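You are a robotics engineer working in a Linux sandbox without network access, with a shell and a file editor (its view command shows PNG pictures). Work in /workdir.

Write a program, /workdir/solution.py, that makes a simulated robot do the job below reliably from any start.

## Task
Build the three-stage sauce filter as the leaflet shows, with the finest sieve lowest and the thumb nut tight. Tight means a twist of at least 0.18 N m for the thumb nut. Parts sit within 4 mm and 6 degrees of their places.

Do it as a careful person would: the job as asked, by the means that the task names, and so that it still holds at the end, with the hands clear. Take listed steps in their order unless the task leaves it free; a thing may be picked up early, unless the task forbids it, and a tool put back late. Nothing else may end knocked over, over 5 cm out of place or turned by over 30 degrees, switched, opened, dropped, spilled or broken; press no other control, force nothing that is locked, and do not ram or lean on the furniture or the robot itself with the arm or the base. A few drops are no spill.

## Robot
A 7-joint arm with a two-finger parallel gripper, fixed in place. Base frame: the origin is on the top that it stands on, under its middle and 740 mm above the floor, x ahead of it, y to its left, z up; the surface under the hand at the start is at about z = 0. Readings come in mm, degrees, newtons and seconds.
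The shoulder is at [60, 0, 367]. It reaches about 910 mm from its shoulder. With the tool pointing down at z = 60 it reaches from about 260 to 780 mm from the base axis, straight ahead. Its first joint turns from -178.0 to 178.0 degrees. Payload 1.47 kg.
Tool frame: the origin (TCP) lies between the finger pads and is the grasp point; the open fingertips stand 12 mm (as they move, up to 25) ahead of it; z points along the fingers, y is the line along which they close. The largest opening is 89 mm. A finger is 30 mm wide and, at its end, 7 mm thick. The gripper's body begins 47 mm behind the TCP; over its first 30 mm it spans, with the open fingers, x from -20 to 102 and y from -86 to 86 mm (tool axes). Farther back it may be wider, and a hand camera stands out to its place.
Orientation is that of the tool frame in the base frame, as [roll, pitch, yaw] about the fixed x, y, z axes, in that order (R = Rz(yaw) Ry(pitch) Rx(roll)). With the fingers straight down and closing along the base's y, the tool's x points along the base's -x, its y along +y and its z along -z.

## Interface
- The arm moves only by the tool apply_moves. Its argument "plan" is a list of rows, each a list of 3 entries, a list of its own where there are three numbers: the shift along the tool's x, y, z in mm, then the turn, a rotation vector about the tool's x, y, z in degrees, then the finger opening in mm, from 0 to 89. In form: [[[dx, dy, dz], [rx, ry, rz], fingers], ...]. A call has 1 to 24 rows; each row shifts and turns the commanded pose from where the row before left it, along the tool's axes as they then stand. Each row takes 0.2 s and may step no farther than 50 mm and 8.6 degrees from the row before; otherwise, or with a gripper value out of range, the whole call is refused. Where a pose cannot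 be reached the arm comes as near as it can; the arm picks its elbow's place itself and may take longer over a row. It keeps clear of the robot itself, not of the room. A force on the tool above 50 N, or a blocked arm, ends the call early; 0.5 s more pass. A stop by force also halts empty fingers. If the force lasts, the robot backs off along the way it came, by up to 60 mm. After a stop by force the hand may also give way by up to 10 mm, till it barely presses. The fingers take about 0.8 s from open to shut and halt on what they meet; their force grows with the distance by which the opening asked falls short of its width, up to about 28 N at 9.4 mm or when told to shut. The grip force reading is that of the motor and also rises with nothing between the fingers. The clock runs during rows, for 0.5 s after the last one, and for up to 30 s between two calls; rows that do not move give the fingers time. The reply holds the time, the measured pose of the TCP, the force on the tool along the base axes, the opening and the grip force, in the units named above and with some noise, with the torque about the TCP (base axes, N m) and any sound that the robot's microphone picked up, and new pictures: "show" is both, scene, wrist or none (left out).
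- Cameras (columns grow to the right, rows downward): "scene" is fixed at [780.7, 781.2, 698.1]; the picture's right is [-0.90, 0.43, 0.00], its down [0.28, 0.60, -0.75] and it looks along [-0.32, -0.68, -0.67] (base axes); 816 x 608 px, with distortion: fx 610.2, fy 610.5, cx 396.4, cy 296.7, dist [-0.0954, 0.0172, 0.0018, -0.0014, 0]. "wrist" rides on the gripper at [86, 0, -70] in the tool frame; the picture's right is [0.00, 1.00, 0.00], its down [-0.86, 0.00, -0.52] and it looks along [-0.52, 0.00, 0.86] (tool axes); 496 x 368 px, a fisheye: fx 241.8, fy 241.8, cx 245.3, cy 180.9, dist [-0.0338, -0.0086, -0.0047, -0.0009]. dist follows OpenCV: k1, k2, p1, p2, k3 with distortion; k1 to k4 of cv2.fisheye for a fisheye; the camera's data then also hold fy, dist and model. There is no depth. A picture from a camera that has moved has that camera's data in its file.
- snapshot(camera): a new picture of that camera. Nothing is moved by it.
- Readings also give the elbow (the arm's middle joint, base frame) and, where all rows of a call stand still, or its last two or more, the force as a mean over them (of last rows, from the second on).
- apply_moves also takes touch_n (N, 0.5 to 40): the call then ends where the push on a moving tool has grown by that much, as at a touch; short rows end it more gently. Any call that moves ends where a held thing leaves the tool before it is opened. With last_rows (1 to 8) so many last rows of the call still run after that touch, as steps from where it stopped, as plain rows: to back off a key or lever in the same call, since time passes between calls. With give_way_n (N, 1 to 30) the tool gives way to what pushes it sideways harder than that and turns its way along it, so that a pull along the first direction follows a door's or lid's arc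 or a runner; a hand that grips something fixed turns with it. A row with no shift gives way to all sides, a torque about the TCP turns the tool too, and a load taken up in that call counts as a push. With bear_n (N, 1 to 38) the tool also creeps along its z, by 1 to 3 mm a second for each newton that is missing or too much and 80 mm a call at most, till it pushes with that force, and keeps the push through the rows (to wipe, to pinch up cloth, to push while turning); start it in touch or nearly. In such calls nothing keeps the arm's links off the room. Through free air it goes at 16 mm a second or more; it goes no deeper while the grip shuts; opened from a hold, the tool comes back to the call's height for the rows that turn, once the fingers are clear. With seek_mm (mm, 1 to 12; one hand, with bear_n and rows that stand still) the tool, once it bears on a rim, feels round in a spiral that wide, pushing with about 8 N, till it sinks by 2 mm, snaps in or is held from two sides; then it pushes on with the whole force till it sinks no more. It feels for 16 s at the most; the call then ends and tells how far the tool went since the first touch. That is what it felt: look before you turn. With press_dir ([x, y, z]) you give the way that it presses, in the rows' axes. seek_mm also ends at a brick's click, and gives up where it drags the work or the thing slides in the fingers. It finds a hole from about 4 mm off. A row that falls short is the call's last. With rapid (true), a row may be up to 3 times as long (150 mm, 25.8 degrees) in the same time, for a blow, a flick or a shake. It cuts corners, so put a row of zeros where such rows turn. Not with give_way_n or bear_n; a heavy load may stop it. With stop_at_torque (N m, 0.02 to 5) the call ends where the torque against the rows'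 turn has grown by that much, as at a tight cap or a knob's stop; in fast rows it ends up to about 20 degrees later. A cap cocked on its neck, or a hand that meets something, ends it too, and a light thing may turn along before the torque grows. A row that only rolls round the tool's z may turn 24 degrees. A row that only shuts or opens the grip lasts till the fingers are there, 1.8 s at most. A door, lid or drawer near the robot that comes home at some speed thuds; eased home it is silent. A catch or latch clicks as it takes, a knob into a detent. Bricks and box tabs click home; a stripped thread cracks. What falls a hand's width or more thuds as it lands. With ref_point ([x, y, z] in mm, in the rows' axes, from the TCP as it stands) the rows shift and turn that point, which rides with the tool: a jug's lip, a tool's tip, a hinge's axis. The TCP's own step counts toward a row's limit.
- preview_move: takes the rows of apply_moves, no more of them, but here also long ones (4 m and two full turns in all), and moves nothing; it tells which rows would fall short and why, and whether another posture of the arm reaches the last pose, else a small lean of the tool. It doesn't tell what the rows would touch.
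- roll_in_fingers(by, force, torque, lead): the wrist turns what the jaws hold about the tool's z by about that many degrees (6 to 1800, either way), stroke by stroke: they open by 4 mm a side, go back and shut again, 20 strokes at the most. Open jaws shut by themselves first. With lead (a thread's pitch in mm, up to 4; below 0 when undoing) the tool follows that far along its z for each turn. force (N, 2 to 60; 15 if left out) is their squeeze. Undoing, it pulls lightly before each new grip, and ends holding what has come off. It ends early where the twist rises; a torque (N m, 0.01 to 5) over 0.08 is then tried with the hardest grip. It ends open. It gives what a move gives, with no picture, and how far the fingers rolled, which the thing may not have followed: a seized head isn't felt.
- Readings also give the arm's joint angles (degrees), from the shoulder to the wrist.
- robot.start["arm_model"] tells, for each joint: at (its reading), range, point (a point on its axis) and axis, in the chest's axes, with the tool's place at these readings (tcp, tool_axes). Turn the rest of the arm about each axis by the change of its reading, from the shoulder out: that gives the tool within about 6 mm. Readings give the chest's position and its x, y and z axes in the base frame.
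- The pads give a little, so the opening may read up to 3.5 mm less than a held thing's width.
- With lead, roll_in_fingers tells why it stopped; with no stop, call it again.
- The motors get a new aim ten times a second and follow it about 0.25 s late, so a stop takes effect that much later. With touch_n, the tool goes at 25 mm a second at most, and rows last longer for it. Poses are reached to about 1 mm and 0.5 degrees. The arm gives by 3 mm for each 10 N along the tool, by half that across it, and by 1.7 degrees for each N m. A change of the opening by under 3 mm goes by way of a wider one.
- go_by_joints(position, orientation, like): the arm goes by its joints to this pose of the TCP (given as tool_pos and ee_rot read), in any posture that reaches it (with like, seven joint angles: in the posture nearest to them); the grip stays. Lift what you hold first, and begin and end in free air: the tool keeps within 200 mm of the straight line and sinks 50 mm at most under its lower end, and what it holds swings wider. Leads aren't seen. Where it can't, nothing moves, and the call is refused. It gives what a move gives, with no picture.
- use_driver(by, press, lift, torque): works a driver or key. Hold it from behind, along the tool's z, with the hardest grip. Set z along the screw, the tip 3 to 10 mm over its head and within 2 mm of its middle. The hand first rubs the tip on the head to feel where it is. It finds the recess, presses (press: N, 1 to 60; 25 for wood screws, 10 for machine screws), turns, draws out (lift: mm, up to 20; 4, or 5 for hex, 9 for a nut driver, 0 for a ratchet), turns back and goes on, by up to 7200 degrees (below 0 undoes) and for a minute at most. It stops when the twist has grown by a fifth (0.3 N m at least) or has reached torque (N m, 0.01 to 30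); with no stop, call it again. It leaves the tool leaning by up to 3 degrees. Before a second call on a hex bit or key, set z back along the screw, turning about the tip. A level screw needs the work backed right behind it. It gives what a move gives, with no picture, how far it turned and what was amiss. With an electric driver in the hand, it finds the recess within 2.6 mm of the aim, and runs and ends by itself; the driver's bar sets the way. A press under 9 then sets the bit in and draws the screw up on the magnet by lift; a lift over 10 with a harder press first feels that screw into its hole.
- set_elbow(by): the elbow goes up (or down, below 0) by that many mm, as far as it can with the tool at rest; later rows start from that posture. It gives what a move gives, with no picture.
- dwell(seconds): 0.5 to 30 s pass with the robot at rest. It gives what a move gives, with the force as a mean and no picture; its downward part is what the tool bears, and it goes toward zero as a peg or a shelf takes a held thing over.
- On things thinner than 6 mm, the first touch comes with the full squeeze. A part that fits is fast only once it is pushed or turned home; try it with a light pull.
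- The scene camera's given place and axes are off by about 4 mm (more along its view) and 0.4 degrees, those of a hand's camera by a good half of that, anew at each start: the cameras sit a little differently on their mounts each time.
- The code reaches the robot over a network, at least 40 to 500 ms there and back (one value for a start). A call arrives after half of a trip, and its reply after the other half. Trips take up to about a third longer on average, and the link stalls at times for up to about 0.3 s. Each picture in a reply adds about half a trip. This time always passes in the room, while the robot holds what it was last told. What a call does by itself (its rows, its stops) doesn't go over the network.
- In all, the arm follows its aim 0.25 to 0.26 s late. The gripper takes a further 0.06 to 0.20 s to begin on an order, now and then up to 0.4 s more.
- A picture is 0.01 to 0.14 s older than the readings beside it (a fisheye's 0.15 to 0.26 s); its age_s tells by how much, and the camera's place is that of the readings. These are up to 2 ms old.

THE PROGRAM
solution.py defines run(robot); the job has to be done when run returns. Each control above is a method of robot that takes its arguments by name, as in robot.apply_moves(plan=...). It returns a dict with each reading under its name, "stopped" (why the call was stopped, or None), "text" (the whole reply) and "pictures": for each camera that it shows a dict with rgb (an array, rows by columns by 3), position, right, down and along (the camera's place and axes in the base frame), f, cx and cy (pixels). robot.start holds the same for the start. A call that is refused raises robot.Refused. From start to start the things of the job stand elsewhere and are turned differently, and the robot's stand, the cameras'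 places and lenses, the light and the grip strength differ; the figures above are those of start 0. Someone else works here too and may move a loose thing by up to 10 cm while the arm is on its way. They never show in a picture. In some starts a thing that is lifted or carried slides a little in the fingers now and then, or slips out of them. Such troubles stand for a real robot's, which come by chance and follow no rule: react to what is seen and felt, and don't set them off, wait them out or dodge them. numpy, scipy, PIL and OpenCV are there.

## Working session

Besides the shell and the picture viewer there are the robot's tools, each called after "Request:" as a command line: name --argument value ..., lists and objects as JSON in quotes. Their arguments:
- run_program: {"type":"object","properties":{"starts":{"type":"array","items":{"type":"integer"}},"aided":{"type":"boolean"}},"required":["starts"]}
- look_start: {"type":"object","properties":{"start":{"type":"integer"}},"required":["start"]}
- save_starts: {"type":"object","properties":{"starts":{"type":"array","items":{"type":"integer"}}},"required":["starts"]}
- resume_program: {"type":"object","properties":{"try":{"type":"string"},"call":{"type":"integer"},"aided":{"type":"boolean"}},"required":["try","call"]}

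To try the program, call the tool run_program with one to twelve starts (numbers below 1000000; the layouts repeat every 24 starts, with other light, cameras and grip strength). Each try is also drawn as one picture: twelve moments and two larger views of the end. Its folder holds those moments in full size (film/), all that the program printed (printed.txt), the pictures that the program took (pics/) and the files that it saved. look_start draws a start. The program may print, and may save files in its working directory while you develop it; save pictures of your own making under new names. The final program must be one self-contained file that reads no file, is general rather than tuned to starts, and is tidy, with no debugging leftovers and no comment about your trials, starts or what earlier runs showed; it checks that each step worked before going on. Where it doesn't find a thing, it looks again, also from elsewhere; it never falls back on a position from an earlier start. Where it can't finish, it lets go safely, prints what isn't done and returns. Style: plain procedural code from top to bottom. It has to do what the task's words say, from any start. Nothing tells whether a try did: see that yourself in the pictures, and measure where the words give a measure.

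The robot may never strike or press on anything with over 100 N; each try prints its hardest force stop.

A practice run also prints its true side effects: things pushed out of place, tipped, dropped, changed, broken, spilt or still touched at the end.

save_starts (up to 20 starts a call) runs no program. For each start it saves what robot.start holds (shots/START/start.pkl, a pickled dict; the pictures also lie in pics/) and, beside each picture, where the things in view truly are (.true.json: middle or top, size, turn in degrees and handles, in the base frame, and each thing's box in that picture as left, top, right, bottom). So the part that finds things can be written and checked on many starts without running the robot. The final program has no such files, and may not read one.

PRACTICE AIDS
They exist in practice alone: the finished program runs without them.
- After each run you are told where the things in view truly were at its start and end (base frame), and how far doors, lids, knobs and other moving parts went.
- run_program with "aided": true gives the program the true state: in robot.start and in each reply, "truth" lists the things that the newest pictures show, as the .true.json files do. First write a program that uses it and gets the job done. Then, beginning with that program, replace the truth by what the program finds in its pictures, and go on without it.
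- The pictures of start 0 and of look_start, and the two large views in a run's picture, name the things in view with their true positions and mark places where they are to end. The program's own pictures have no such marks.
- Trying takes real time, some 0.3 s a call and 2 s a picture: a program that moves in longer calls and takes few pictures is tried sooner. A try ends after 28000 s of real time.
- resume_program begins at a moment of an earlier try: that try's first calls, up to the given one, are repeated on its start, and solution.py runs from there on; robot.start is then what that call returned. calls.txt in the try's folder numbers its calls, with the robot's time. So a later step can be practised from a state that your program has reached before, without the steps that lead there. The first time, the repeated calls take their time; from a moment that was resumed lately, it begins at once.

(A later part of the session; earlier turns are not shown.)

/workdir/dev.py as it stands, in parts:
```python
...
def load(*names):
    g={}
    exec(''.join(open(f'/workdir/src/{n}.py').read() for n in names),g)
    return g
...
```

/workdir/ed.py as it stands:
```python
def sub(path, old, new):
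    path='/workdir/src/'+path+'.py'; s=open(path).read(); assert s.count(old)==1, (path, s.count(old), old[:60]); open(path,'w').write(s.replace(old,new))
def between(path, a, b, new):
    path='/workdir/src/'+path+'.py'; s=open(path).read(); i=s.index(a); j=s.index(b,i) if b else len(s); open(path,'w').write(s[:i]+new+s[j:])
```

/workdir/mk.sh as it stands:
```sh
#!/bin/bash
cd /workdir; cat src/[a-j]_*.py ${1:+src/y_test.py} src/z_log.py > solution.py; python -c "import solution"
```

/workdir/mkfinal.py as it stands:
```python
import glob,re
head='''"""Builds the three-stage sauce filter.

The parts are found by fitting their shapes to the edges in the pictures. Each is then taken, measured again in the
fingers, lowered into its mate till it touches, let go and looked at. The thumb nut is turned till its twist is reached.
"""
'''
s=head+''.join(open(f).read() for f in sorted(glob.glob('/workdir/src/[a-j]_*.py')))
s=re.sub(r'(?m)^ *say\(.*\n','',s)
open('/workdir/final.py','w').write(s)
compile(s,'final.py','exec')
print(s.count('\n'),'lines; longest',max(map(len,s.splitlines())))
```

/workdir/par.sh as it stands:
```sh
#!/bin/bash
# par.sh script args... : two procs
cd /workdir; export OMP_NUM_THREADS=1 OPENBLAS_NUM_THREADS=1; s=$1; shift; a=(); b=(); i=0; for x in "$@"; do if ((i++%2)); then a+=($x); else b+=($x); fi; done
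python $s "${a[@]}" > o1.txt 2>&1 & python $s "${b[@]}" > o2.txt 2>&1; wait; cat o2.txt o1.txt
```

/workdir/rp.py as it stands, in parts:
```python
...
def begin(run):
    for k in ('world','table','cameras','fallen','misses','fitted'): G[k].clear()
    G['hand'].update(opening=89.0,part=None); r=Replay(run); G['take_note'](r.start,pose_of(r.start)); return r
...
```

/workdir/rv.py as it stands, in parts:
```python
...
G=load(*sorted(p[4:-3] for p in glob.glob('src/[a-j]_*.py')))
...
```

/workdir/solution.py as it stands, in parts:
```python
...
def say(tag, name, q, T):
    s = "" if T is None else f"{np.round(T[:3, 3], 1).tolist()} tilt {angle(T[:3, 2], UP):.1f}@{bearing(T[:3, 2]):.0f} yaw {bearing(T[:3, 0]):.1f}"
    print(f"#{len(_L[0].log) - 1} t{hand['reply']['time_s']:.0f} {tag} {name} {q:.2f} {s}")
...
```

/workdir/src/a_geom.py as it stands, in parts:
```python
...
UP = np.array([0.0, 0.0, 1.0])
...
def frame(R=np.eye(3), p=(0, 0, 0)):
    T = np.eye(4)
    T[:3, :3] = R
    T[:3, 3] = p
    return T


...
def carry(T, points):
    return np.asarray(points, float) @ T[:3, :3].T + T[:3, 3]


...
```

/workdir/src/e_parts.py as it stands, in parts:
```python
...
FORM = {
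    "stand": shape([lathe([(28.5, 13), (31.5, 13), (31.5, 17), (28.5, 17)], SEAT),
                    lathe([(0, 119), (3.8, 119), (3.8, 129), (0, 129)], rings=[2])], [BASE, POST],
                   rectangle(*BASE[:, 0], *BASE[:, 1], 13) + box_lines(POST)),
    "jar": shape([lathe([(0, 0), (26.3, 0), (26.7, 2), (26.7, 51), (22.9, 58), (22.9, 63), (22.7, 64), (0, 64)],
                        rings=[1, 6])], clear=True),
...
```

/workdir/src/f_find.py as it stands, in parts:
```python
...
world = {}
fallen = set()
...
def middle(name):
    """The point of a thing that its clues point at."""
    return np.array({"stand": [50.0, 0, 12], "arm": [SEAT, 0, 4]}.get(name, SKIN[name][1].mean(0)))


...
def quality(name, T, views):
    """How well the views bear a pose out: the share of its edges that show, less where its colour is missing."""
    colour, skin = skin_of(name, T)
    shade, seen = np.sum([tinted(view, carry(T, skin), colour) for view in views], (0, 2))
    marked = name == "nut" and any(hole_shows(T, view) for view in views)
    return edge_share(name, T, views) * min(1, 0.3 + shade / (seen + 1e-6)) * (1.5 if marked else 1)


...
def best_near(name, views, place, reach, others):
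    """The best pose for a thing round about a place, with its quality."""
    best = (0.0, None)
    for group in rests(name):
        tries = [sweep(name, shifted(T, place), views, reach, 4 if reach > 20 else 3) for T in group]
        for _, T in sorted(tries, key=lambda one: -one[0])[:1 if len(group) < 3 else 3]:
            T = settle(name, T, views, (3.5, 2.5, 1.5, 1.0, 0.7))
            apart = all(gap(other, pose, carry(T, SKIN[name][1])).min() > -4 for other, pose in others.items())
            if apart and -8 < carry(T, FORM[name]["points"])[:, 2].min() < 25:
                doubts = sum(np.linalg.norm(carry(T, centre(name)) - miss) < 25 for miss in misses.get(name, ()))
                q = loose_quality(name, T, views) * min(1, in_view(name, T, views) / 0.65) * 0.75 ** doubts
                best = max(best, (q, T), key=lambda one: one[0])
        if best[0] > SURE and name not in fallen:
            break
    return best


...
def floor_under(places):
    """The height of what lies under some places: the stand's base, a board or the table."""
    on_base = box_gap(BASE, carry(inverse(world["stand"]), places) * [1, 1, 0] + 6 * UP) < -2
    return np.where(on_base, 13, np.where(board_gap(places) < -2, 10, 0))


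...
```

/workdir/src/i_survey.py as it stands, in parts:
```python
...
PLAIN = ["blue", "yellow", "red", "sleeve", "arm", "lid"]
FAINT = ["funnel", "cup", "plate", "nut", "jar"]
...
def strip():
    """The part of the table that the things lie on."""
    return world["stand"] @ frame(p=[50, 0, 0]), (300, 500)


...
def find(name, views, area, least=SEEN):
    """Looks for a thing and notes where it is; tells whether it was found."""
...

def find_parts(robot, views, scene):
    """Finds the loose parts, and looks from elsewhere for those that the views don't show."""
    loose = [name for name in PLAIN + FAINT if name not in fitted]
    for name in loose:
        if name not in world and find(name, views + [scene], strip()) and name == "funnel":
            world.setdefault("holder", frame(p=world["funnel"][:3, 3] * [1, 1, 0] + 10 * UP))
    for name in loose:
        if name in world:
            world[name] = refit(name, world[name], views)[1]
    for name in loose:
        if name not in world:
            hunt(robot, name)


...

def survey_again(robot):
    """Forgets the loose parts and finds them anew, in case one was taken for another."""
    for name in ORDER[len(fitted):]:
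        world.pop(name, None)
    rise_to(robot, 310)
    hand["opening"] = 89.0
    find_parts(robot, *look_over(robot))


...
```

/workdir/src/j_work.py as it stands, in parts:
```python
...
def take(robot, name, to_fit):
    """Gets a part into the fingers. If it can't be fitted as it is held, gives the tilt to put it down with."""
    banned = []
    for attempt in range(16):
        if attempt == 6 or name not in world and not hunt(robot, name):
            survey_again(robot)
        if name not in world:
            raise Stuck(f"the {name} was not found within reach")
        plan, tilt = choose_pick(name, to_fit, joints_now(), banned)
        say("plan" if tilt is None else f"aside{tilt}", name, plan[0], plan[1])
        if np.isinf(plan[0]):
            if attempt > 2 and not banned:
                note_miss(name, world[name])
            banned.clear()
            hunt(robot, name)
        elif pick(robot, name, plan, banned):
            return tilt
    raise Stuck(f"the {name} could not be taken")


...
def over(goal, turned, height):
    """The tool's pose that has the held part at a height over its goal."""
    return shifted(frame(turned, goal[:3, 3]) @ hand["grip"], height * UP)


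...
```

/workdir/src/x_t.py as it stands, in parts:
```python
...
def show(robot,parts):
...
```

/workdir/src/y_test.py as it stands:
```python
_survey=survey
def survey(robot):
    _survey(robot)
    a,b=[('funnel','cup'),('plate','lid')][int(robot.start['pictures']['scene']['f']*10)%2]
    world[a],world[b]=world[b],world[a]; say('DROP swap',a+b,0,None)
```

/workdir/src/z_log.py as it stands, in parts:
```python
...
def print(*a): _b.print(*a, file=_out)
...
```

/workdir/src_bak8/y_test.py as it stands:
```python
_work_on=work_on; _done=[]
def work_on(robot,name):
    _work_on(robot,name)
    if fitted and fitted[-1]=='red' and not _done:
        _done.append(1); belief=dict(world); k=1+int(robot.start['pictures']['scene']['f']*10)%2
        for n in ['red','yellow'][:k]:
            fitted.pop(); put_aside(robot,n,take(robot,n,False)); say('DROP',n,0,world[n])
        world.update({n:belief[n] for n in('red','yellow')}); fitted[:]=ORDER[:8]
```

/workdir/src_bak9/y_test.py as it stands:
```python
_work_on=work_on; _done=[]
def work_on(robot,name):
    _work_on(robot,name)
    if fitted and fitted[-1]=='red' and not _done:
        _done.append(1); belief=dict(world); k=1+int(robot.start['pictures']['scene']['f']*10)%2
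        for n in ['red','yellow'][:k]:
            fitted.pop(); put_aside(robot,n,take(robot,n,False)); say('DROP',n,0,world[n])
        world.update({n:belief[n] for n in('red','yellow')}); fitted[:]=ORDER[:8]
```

```bash
cd /workdir && cp final_027.py solution.py; for r in 030_start215 030_start1 030_start4; do echo "== $r"; grep -E "slipped|hunt|aside|put |blocked|taken|plan (funnel|cup)|find (funnel|cup)|shut (funnel|cup)|pushed funnel" runs/$r/out.txt | sed 's/ yaw .*//; s/ tilt / /; s/, /,/g; s/\.[0-9]\([],@]\)/\1/g; s/^#//; s/ t[0-9]* / /; s/@.*//; s/funnel/F/' | cut -c1-60 | paste -sd'|' | cut -c1-2300; done
```

```text
== 030_start215
8 find F 0.39 [325,-86,10] 3|8 find cup 0.34 [733,-364,9] 4|74 plan F 2.08 [734,-364,10] 0|76 plan F 3.25 [729,-355,1] 11|80 blocked F 0.00 [-1,2,-37] 5|81 plan F 5.09 [722,-346,2] 26|86 shut F 58.10 [-32,0,52] 140|92 pushed F 26.97 [-0,-0,27] 0|102 pushed F 25.44 [1,-2,25] 0|104 pushed F 21.96 [2,-2,22] 0|110 pushed F 23.27 [0,0,23] 0|112 pushed F 19.68 [3,-1,19] 0|119 put F 0.00 [384,-320,-8] 0|126 hunt F 0.43 [383,-310,72] 169|126 aside90 F 29.14 [384,-308,74] 168|128 aside90 F 29.64 [383,-314,78] 178|133 shut F 57.70 [36,-0,-9] 59|139 put F 0.00 [377,-296,29] 89|146 hunt F 0.17 [195,-429,17] 79|152 hunt F 0.17 [195,-429,17] 79|158 hunt F 0.17 [371,-348,41] 112|164 hunt F 0.17 [371,-348,41] 112|170 hunt F 0.15 [361,-353,37] 91|176 hunt F 0.16 [370,-350,38] 112|182 hunt F 0.18 [345,-355,37] 97|188 find F 0.40 [325,-87,10] 4|188 find cup 0.18 [380,-353,9] 29|194 hunt cup 0.18 [382,-354,8] 24|200 hunt cup 0.19 [383,-353,8] 24|206 hunt cup 0.19 [383,-353,8] 24|206 plan F 3.76 [327,-88,10] 6|211 shut F 58.10 [6,-0,63] 170|216 pushed F -0.21 [-0,-1,-0] 0|271 hunt cup 0.18 [380,-352,9] 30|277 hunt cup 0.19 [381,-354,10] 28|283 hunt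 cup 0.19 [381,-354,10] 28|289 find cup 0.18 [382,-354,8] 24|295 hunt cup 0.18 [381,-354,9] 29|301 hunt cup 0.19 [381,-353,10] 28|307 hunt cup 0.19 [381,-353,10] 28
== 030_start1
9 find F 0.47 [592,279,9] 3|9 find cup 0.38 [291,-81,10] 6|73 plan F 1.93 [295,-81,10] 0|78 shut F 57.90 [7,-0,59] 170|84 pushed F 25.64 [-0,0,25] 0|89 pushed F 25.12 [0,-0,25] 0|95 pushed F 25.04 [-0,-0,25] 0|101 pushed F 25.23 [-0,-1,25] 0|103 pushed F 21.44 [-4,10,21] 0|110 put F 0.00 [390,314,-11] 0|117 hunt F 0.47 [390,312,73] 171|117 aside90 F 28.87 [392,308,74] 166|119 aside90 F 29.62 [392,314,78] 178|124 shut F 58.10 [36,-0,-9] 60|130 put F 0.00 [383,289,28] 89|137 hunt F 0.18 [607,362,9] 50|143 hunt F 0.20 [591,361,-4] 13|149 hunt F 0.22 [584,338,4] 10|155 hunt F 0.22 [584,338,4] 10|155 plan F 2.63 [586,347,12] 0|160 shut F 0.30 [1,0,61] 179|167 hunt F 0.18 [586,351,12] 5|173 hunt F 0.18 [400,333,55] 168|179 hunt F 0.20 [426,328,16] 56|185 hunt F 0.21 [409,358,37] 103|185 plan F 7.70 [409,358,39] 103|195 hunt F 0.21 [598,352,26] 86|201 hunt F 0.21 [598,352,26] 86|207 hunt F 0.21 [598,352,26] 86|213 hunt F 0.21 [598,352,26] 86|213 plan F 3.53 [597,350,37] 87|221 hunt F 0.17 [583,342,4] 6|227 hunt F 0.17 [583,342,4] 6|233 hunt F 0.17 [583,342,4] 6|239 hunt F 0.17 [583,342,4] 6|245 hunt F 0.15 [598,388,-3] 47|251 hunt F 0.15 [598,388,-3] 47|257 hunt F 0.19 [582,335,21] 90|263 find F 0.45 [592,279,10] 3|263 find cup 0.20 [418,336,10] 28|269 hunt cup 0.21 [417,335,9] 26|275 hunt cup 0.21 [417,335,9] 26|281 hunt cup 0.21 [417,335,9] 26|281 plan F 1.16 [594,280,10] 0|286 shut F 57.80 [-0,-0,58] 179|292 pushed F -0.32 [0,-0,-0] 0|348 hunt cup 0.21 [417,335,9] 26|354 hunt cup 0.21 [417,335,9] 26|360 hunt cup 0.21 [417,335,9] 26|366 find cup 0.20 [418,336,10] 27|372 hunt cup 0.22 [417,336,10] 27|378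 hunt cup 0.22 [417,336,10] 27|384 hunt cup 0.22 [417,336,10] 27
== 030_start4
11 find F 0.43 [191,-184,10] 3|11 find cup 0.41 [302,-613,10] 1|79 plan F 1.38 [301,-614,10] 0|84 shut F 58.10 [-0,-0,58] 179|89 pushed F 26.12 [-0,-0,26] 0|94 pushed F 26.00 [0,0,26] 0|100 pushed F 24.45 [0,0,24] 0|102 pushed F 22.75 [-0,-0,22] 0|104 pushed F 20.74 [-0,-2,20] 0|106 pushed F 18.94 [4,-0,18] 0|111 pushed F 13.34 [-0,0,13] 0|118 taken F 0.00 [93,-392,-14] 0|125 taken F 0.00 [425,36,-15] 0|The F slipped out of the fingers.|138 hunt F 0.40 [87,-284,2] 7|138 plan F 1.87 [82,-283,-8] 10|140 plan F 1.77 [74,-285,-6] 18|142 plan F 1.75 [91,-285,-7] 0|147 shut F 58.30 [7,-0,59] 170|153 pushed F 25.26 [-0,0,25] 0|158 pushed F 24.97 [1,0,25] 0|160 pushed F 21.81 [-4,-6,21] 0|166 pushed F 23.03 [0,1,23] 0|172 pushed F 24.06 [-0,0,24] 0|179 put F 0.00 [92,-391,-10] 0|186 hunt F 0.40 [90,-393,74] 174|186 aside90 F 31.64 [87,-393,76] 173|188 aside90 F 29.21 [83,-388,75] 162|193 shut F 57.80 [36,0,-8] 59|198 put F 0.00 [75,-409,35] 90|205 hunt F 0.21 [289,-500,12] 33|211 hunt F 0.21 [289,-500,12] 33|217 hunt F 0.21 [289,-500,12] 33|223 hunt F 0.21 [289,-500,12] 33|223 plan F 1.88 [288,-501,13] 33|230 hunt F 0.18 [139,-428,2] 52|236 hunt F 0.18 [139,-428,2] 52|242 hunt F 0.18 [139,-428,2] 52|248 hunt F 0.18 [139,-428,2] 52|254 hunt F 0.18 [150,-430,17] 59|260 hunt F 0.18 [150,-430,17] 59|266 hunt F 0.19 [127,-420,63] 158|272 find F 0.43 [191,-184,10] 4|272 find cup 0.21 [126,-405,9] 31|278 hunt cup 0.21 [126,-405,10] 31|284 hunt cup 0.21 [126,-405,10] 31|290 hunt cup 0.21 [126,-405,10] 31|290 plan F 4.25 [193,-181,12] 0|295 shut F 57.50 [15,0,62] 159|301 pushed F 0.10 [-0,0,0] 0|356 hunt cup 0.21 [126,-405,10] 32|362 hunt cup 0.21 [126,-405,10] 32|368 hunt cup 0.21 [126,-405,10] 32|374 find cup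 0.20 [126,-405,9] 31|380 hunt cup 0.21 [126,-404,9] 32|386 hunt cup 0.21 [126,-404,9] 32|392 hunt cup 0.21 [126,-404,9] 32
```

```bash
cd /workdir && python - <<'E'
from ed import *
sub('f_find','''            if apart and -8 < carry(T, FORM[name]["points"])[:, 2].min() < 25:
''','''            points = carry(T, FORM[name]["points"])
            if apart and -8 < points[:, 2].min() < (16 + floor_under(points).max() if name in fallen else 25):
''')
between('i_survey','def find_parts(','''    for name in loose:
        if name in world:''','''def tell_apart(pair, views):
    """Swaps two parts that look alike, if they fit each other's places better than their own."""
    places = [carry(world[name], middle(name)) * [1, 1, 0] for name in reversed(pair)]
    qualities, poses = zip(*[best_near(name, views, place, 12, {}) for name, place in zip(pair, places)])
    if min(qualities) > 0 and sum(qualities) > sum(quality(name, world[name], views) for name in pair):
        world.update(zip(pair, poses))


def find_parts(robot, views, scene):
    """Finds the loose parts, and looks from elsewhere for those that the views don't show."""
    loose = [name for name in PLAIN + FAINT if name not in fitted]
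    for name in loose:
        if name not in world:
            find(name, views + [scene], strip())
    if "funnel" in loose and "funnel" in world:
        if "cup" in world:
            tell_apart(["funnel", "cup"], views + [scene])
        world.setdefault("holder", frame(p=world["funnel"][:3, 3] * [1, 1, 0] + 10 * UP))
''')
sub('i_survey','''def survey_again(robot):
    """Forgets the loose parts and finds them anew, in case one was taken for another."""
''','''def survey_again(robot, wanted):
    """Forgets the loose parts and finds them anew: the wanted one may have been taken for another, or have fallen over."""
    fallen.add(wanted)
''')
s=open('src/j_work.py').read().replace('survey_again(robot)','survey_again(robot, name)'); open('src/j_work.py','w').write(s)
E
cat > t75.py <<'E'
# tell_apart: margins, and whether a forced swap is undone
from rp import *
_ta=G['tell_apart']
class Done(Exception): pass
def ta(pair,views):
    W=G['world']; good={n:W[n] for n in pair}; own=sum(G['quality'](n,W[n],views) for n in pair)
    _ta(pair,views); kept=all(W[n] is good[n] for n in pair)
    sw=[G['best_near'](n,views,carry(good[o],G['middle'](o))*[1,1,0],12,{}) for n,o in zip(pair,pair[::-1])]
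    undone=None
    if min(q for q,_ in sw)>0:
        W.update({n:T for n,(q,T) in zip(pair,sw)}); _ta(pair,views); undone=all(np.linalg.norm((W[n]-good[n])[:3,3])<8 for n in pair)
    print(run[-3:],'%.2f'%(own-sum(q for q,_ in sw)),'kept' if kept else 'BROKE',undone,flush=True); raise Done
G['tell_apart']=ta; G['hunt']=lambda r,n:None
for run in sys.argv[1:]:
    try: G['survey'](begin(run))
    except Done: pass
E
time ./par.sh t75.py $(cd runs; ls -d 027* 028* 023*) | sort | paste -sd'|'
```

```text
189 0.23 kept True|190 0.29 kept True|191 0.18 kept True|192 0.20 kept True|193 0.37 kept True|194 0.59 kept None|195 0.32 kept True|196 0.22 kept True|197 0.25 kept True|198 0.22 kept True|199 0.28 kept True|201 0.16 kept True|202 0.23 kept True|203 0.24 kept True|204 0.29 kept True|205 0.57 kept None|206 0.24 kept True|207 0.25 kept True|208 0.26 kept True|209 0.20 kept True|210 0.29 kept True|211 0.21 kept True|212 0.31 kept True|213 0.24 kept True|214 0.32 kept True|215 0.11 kept True|216 0.31 kept True|217 0.28 kept True|218 0.19 kept True|219 0.32 kept True|220 0.17 kept True|221 0.72 kept None|222 0.23 kept True|224 0.28 kept True
real	6m58.403s
user	13m22.739s
sys	0m3.310s
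```

```bash
cd /workdir && ./mk.sh test
```

```text
(no output)
```

Request:
run_program --starts '[215,1,4]' --aided true

```text
start 215: the program ran to its end; ended at 1054 s after 382 calls; force stops 0; side effects: none; picture: runs/031_start215/film.png
truly, at the start (base frame, mm): sieve stand middle [492.0, -159.0, 65.0], turned 129.0 degrees; catch jar middle [198.0, 42.0, 42.0], turned -45.0 degrees; long sleeve middle [406.0, 85.0, 41.0], turned -155.0 degrees; ring arm middle [271.0, 162.0, 23.0], turned -149.0 degrees; steel funnel middle [325.0, -85.0, 38.0], turned -45.0 degrees; fine blue sieve middle [670.0, -307.0, 23.0], turned 151.0 degrees; medium yellow sieve middle [539.0, -299.0, 23.0], turned -45.0 degrees; coarse red sieve middle [588.0, -382.0, 23.0], turned -25.0 degrees; feed cup middle [737.0, -363.0, 32.0], turned -45.0 degrees; splash plate middle [797.0, -309.0, 20.0], turned 91.0 degrees; feed cup lid middle [606.0, -231.0, 24.0], turned -45.0 degrees; thumb nut middle [421.0, 8.0, 22.0], turned 70.0 degrees; funnel board middle [304.0, 14.0, 23.0], turned -45.0 degrees; filter leaflet middle [693.0, 34.0, 133.0], turned -47.0 degrees
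truly, at the end (base frame, mm): sieve stand middle [491.0, -159.0, 65.0], turned 129.0 degrees; catch jar middle [515.0, -139.0, 45.0], turned -61.0 degrees; long sleeve middle [450.0, -193.0, 54.0], turned 154.0 degrees; ring arm middle [491.0, -160.0, 108.0], turned 128.0 degrees; steel funnel middle [514.0, -140.0, 95.0], turned -35.0 degrees; fine blue sieve middle [514.0, -140.0, 126.0], turned 160.0 degrees; medium yellow sieve middle [513.0, -141.0, 144.0], turned -22.0 degrees; coarse red sieve middle [514.0, -141.0, 162.0], turned -1.0 degrees; feed cup middle [514.0, -140.0, 189.0], turned 39.0 degrees; feed cup lid middle [515.0, -140.0, 217.0], turned -52.0 degrees; thumb nut middle [450.0, -192.0, 132.0], turned 111.0 degrees; filter leaflet middle [693.0, 34.0, 133.0], turned -47.0 degrees; sieve board middle [643.0, -325.0, 5.0], turned -45.0 degrees; funnel board middle [304.0, 14.0, 23.0], turned -45.0 degrees
cpu 211.9 fitted 11 The filter is built and the thumb nut is tight.

start 1: the program ran to its end; ended at 1034 s after 358 calls; force stops 0; side effects: none; picture: runs/031_start1/film.png
truly, at the start (base frame, mm): sieve stand middle [513.0, 182.0, 65.0], turned -136.0 degrees; catch jar middle [803.0, 289.0, 32.0], turned 82.0 degrees; long sleeve middle [650.0, 410.0, 51.0], turned -135.0 degrees; ring arm middle [747.0, 369.0, 23.0], turned 135.0 degrees; steel funnel middle [595.0, 280.0, 36.0], turned 178.0 degrees; fine blue sieve middle [298.0, 69.0, 23.0], turned -44.0 degrees; medium yellow sieve middle [378.0, 134.0, 23.0], turned -136.0 degrees; coarse red sieve middle [357.0, -141.0, 13.0], turned 14.0 degrees; feed cup middle [296.0, -81.0, 32.0], turned 37.0 degrees; splash plate middle [397.0, -42.0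, 26.0], turned 23.0 degrees; feed cup lid middle [472.0, 29.0, 24.0], turned 89.0 degrees; thumb nut middle [696.0, 256.0, 22.0], turned -89.0 degrees; sieve board middle [349.0, 30.0, 5.0], turned -136.0 degrees; filter leaflet middle [718.0, -17.0, 133.0], turned -131.0 degrees
truly, at the end (base frame, mm): sieve stand middle [514.0, 182.0, 65.0], turned -136.0 degrees; catch jar middle [492.0, 204.0, 45.0], turned -22.0 degrees; long sleeve middle [550.0, 144.0, 54.0], turned -138.0 degrees; ring arm middle [515.0, 182.0, 108.0], turned -137.0 degrees; steel funnel middle [495.0, 205.0, 95.0], turned 161.0 degrees; fine blue sieve middle [496.0, 205.0, 126.0], turned -46.0 degrees; medium yellow sieve middle [495.0, 205.0, 144.0], turned -153.0 degrees; coarse red sieve middle [495.0, 204.0, 162.0], turned 54.0 degrees; feed cup middle [495.0, 205.0, 189.0], turned 16.0 degrees; feed cup lid middle [496.0, 205.0, 217.0], turned 101.0 degrees; thumb nut middle [550.0, 144.0, 132.0], turned -43.0 degrees; filter leaflet middle [718.0, -17.0, 133.0], turned -131.0 degrees; sieve board middle [349.0, 30.0, 5.0], turned -136.0 degrees; funnel board middle [686.0, 368.0, 23.0], turned -135.0 degrees
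cpu 194.8 fitted 11 The filter is built and the thumb nut is tight.

start 4: the program ran to its end; ended at 1216 s after 390 calls; force stops 0; side effects: none; picture: runs/031_start4/film.png
truly, at the start (base frame, mm): sieve stand middle [266.0, -349.0, 65.0], turned -90.0 degrees; catch jar middle [187.0, -2.0, 42.0], turned -88.0 degrees; long sleeve middle [158.0, -293.0, 13.0], turned 178.0 degrees; ring arm middle [375.0, -48.0, 19.0], turned 117.0 degrees; steel funnel middle [194.0, -182.0, 38.0], turned -88.0 degrees; fine blue sieve middle [170.0, -678.0, 23.0], turned -90.0 degrees; medium yellow sieve middle [170.0, -492.0, 23.0], turned -90.0 degrees; coarse red sieve middle [148.0, -581.0, 23.0], turned -70.0 degrees; feed cup middle [303.0, -614.0, 32.0], turned 150.0 degrees; splash plate middle [360.0, -707.0, 16.0], turned -42.0 degrees; feed cup lid middle [300.0, -487.0, 24.0], turned 52.0 degrees; thumb nut middle [324.0, -183.0, 22.0], turned 41.0 degrees; sieve board middle [225.0, -585.0, 5.0], turned -90.0 degrees; filter leaflet middle [501.0, -352.0, 133.0], turned -87.0 degrees; funnel board middle [246.0, -94.0, 23.0], turned -88.0 degrees
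truly, at the end (base frame, mm): sieve stand middle [267.0, -348.0, 65.0], turned -90.0 degrees; catch jar middle [237.0, -347.0, 45.0], turned -177.0 degrees; long sleeve middle [320.0, -348.0, 54.0], turned 70.0 degrees; ring arm middle [268.0, -348.0, 108.0], turned -90.0 degrees; steel funnel middle [236.0, -348.0, 95.0], turned -88.0 degrees; fine blue sieve middle [237.0, -348.0, 126.0], turned -61.0 degrees; medium yellow sieve middle [238.0, -348.0, 144.0], turned -63.0 degrees; coarse red sieve middle [238.0, -348.0, 162.0], turned -100.0 degrees; feed cup middle [239.0, -348.0, 189.0], turned -168.0 degrees; feed cup lid middle [238.0, -348.0, 217.0], turned 51.0 degrees; thumb nut middle [320.0, -348.0, 132.0], turned 105.0 degrees; filter leaflet middle [501.0, -352.0, 133.0], turned -87.0 degrees; sieve board middle [225.0, -585.0, 5.0], turned -90.0 degrees; funnel board middle [246.0, -94.0, 23.0], turned -88.0 degrees
cpu 122.1 fitted 11 The filter is built and the thumb nut is tight.
```

```bash
cd /workdir && python - <<'E'
import pickle,glob
for f in sorted(glob.glob('runs/03[01]*/log.pkl')+glob.glob('runs/026*/log.pkl'))[:6]:
    L=pickle.load(open(f,'rb')); R=[l for l in L if l[0]=='roll_in_fingers']
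    print(f[5:-8],[round(l[2]['fingers rolled']) for l in R],R[-1][2]['stopped'])
E
rm -rf src_bak10; cp -r src src_bak10; python mkfinal.py && python chk.py && cp final.py solution.py && cp final.py final_032.py; grep -c "say(\|DROP\|truth\|open(\|pickle" solution.py
```

```text
026_start172 [1010, 900, 135] the twist at the wrist rose to the torque asked for
026_start2 [990, 562, 471] the twist at the wrist rose to the torque asked for
026_start7 [1050, 890, 110] the twist at the wrist rose to the torque asked for
030_start1 [980, 900, 134] the twist at the wrist rose to the torque asked for
030_start215 [990, 900, 161] the twist at the wrist rose to the torque asked for
030_start3 [1080, 900, 86] the twist at the wrist rose to the torque asked for
2041 lines; longest 129
unused globals ['run']
0
```

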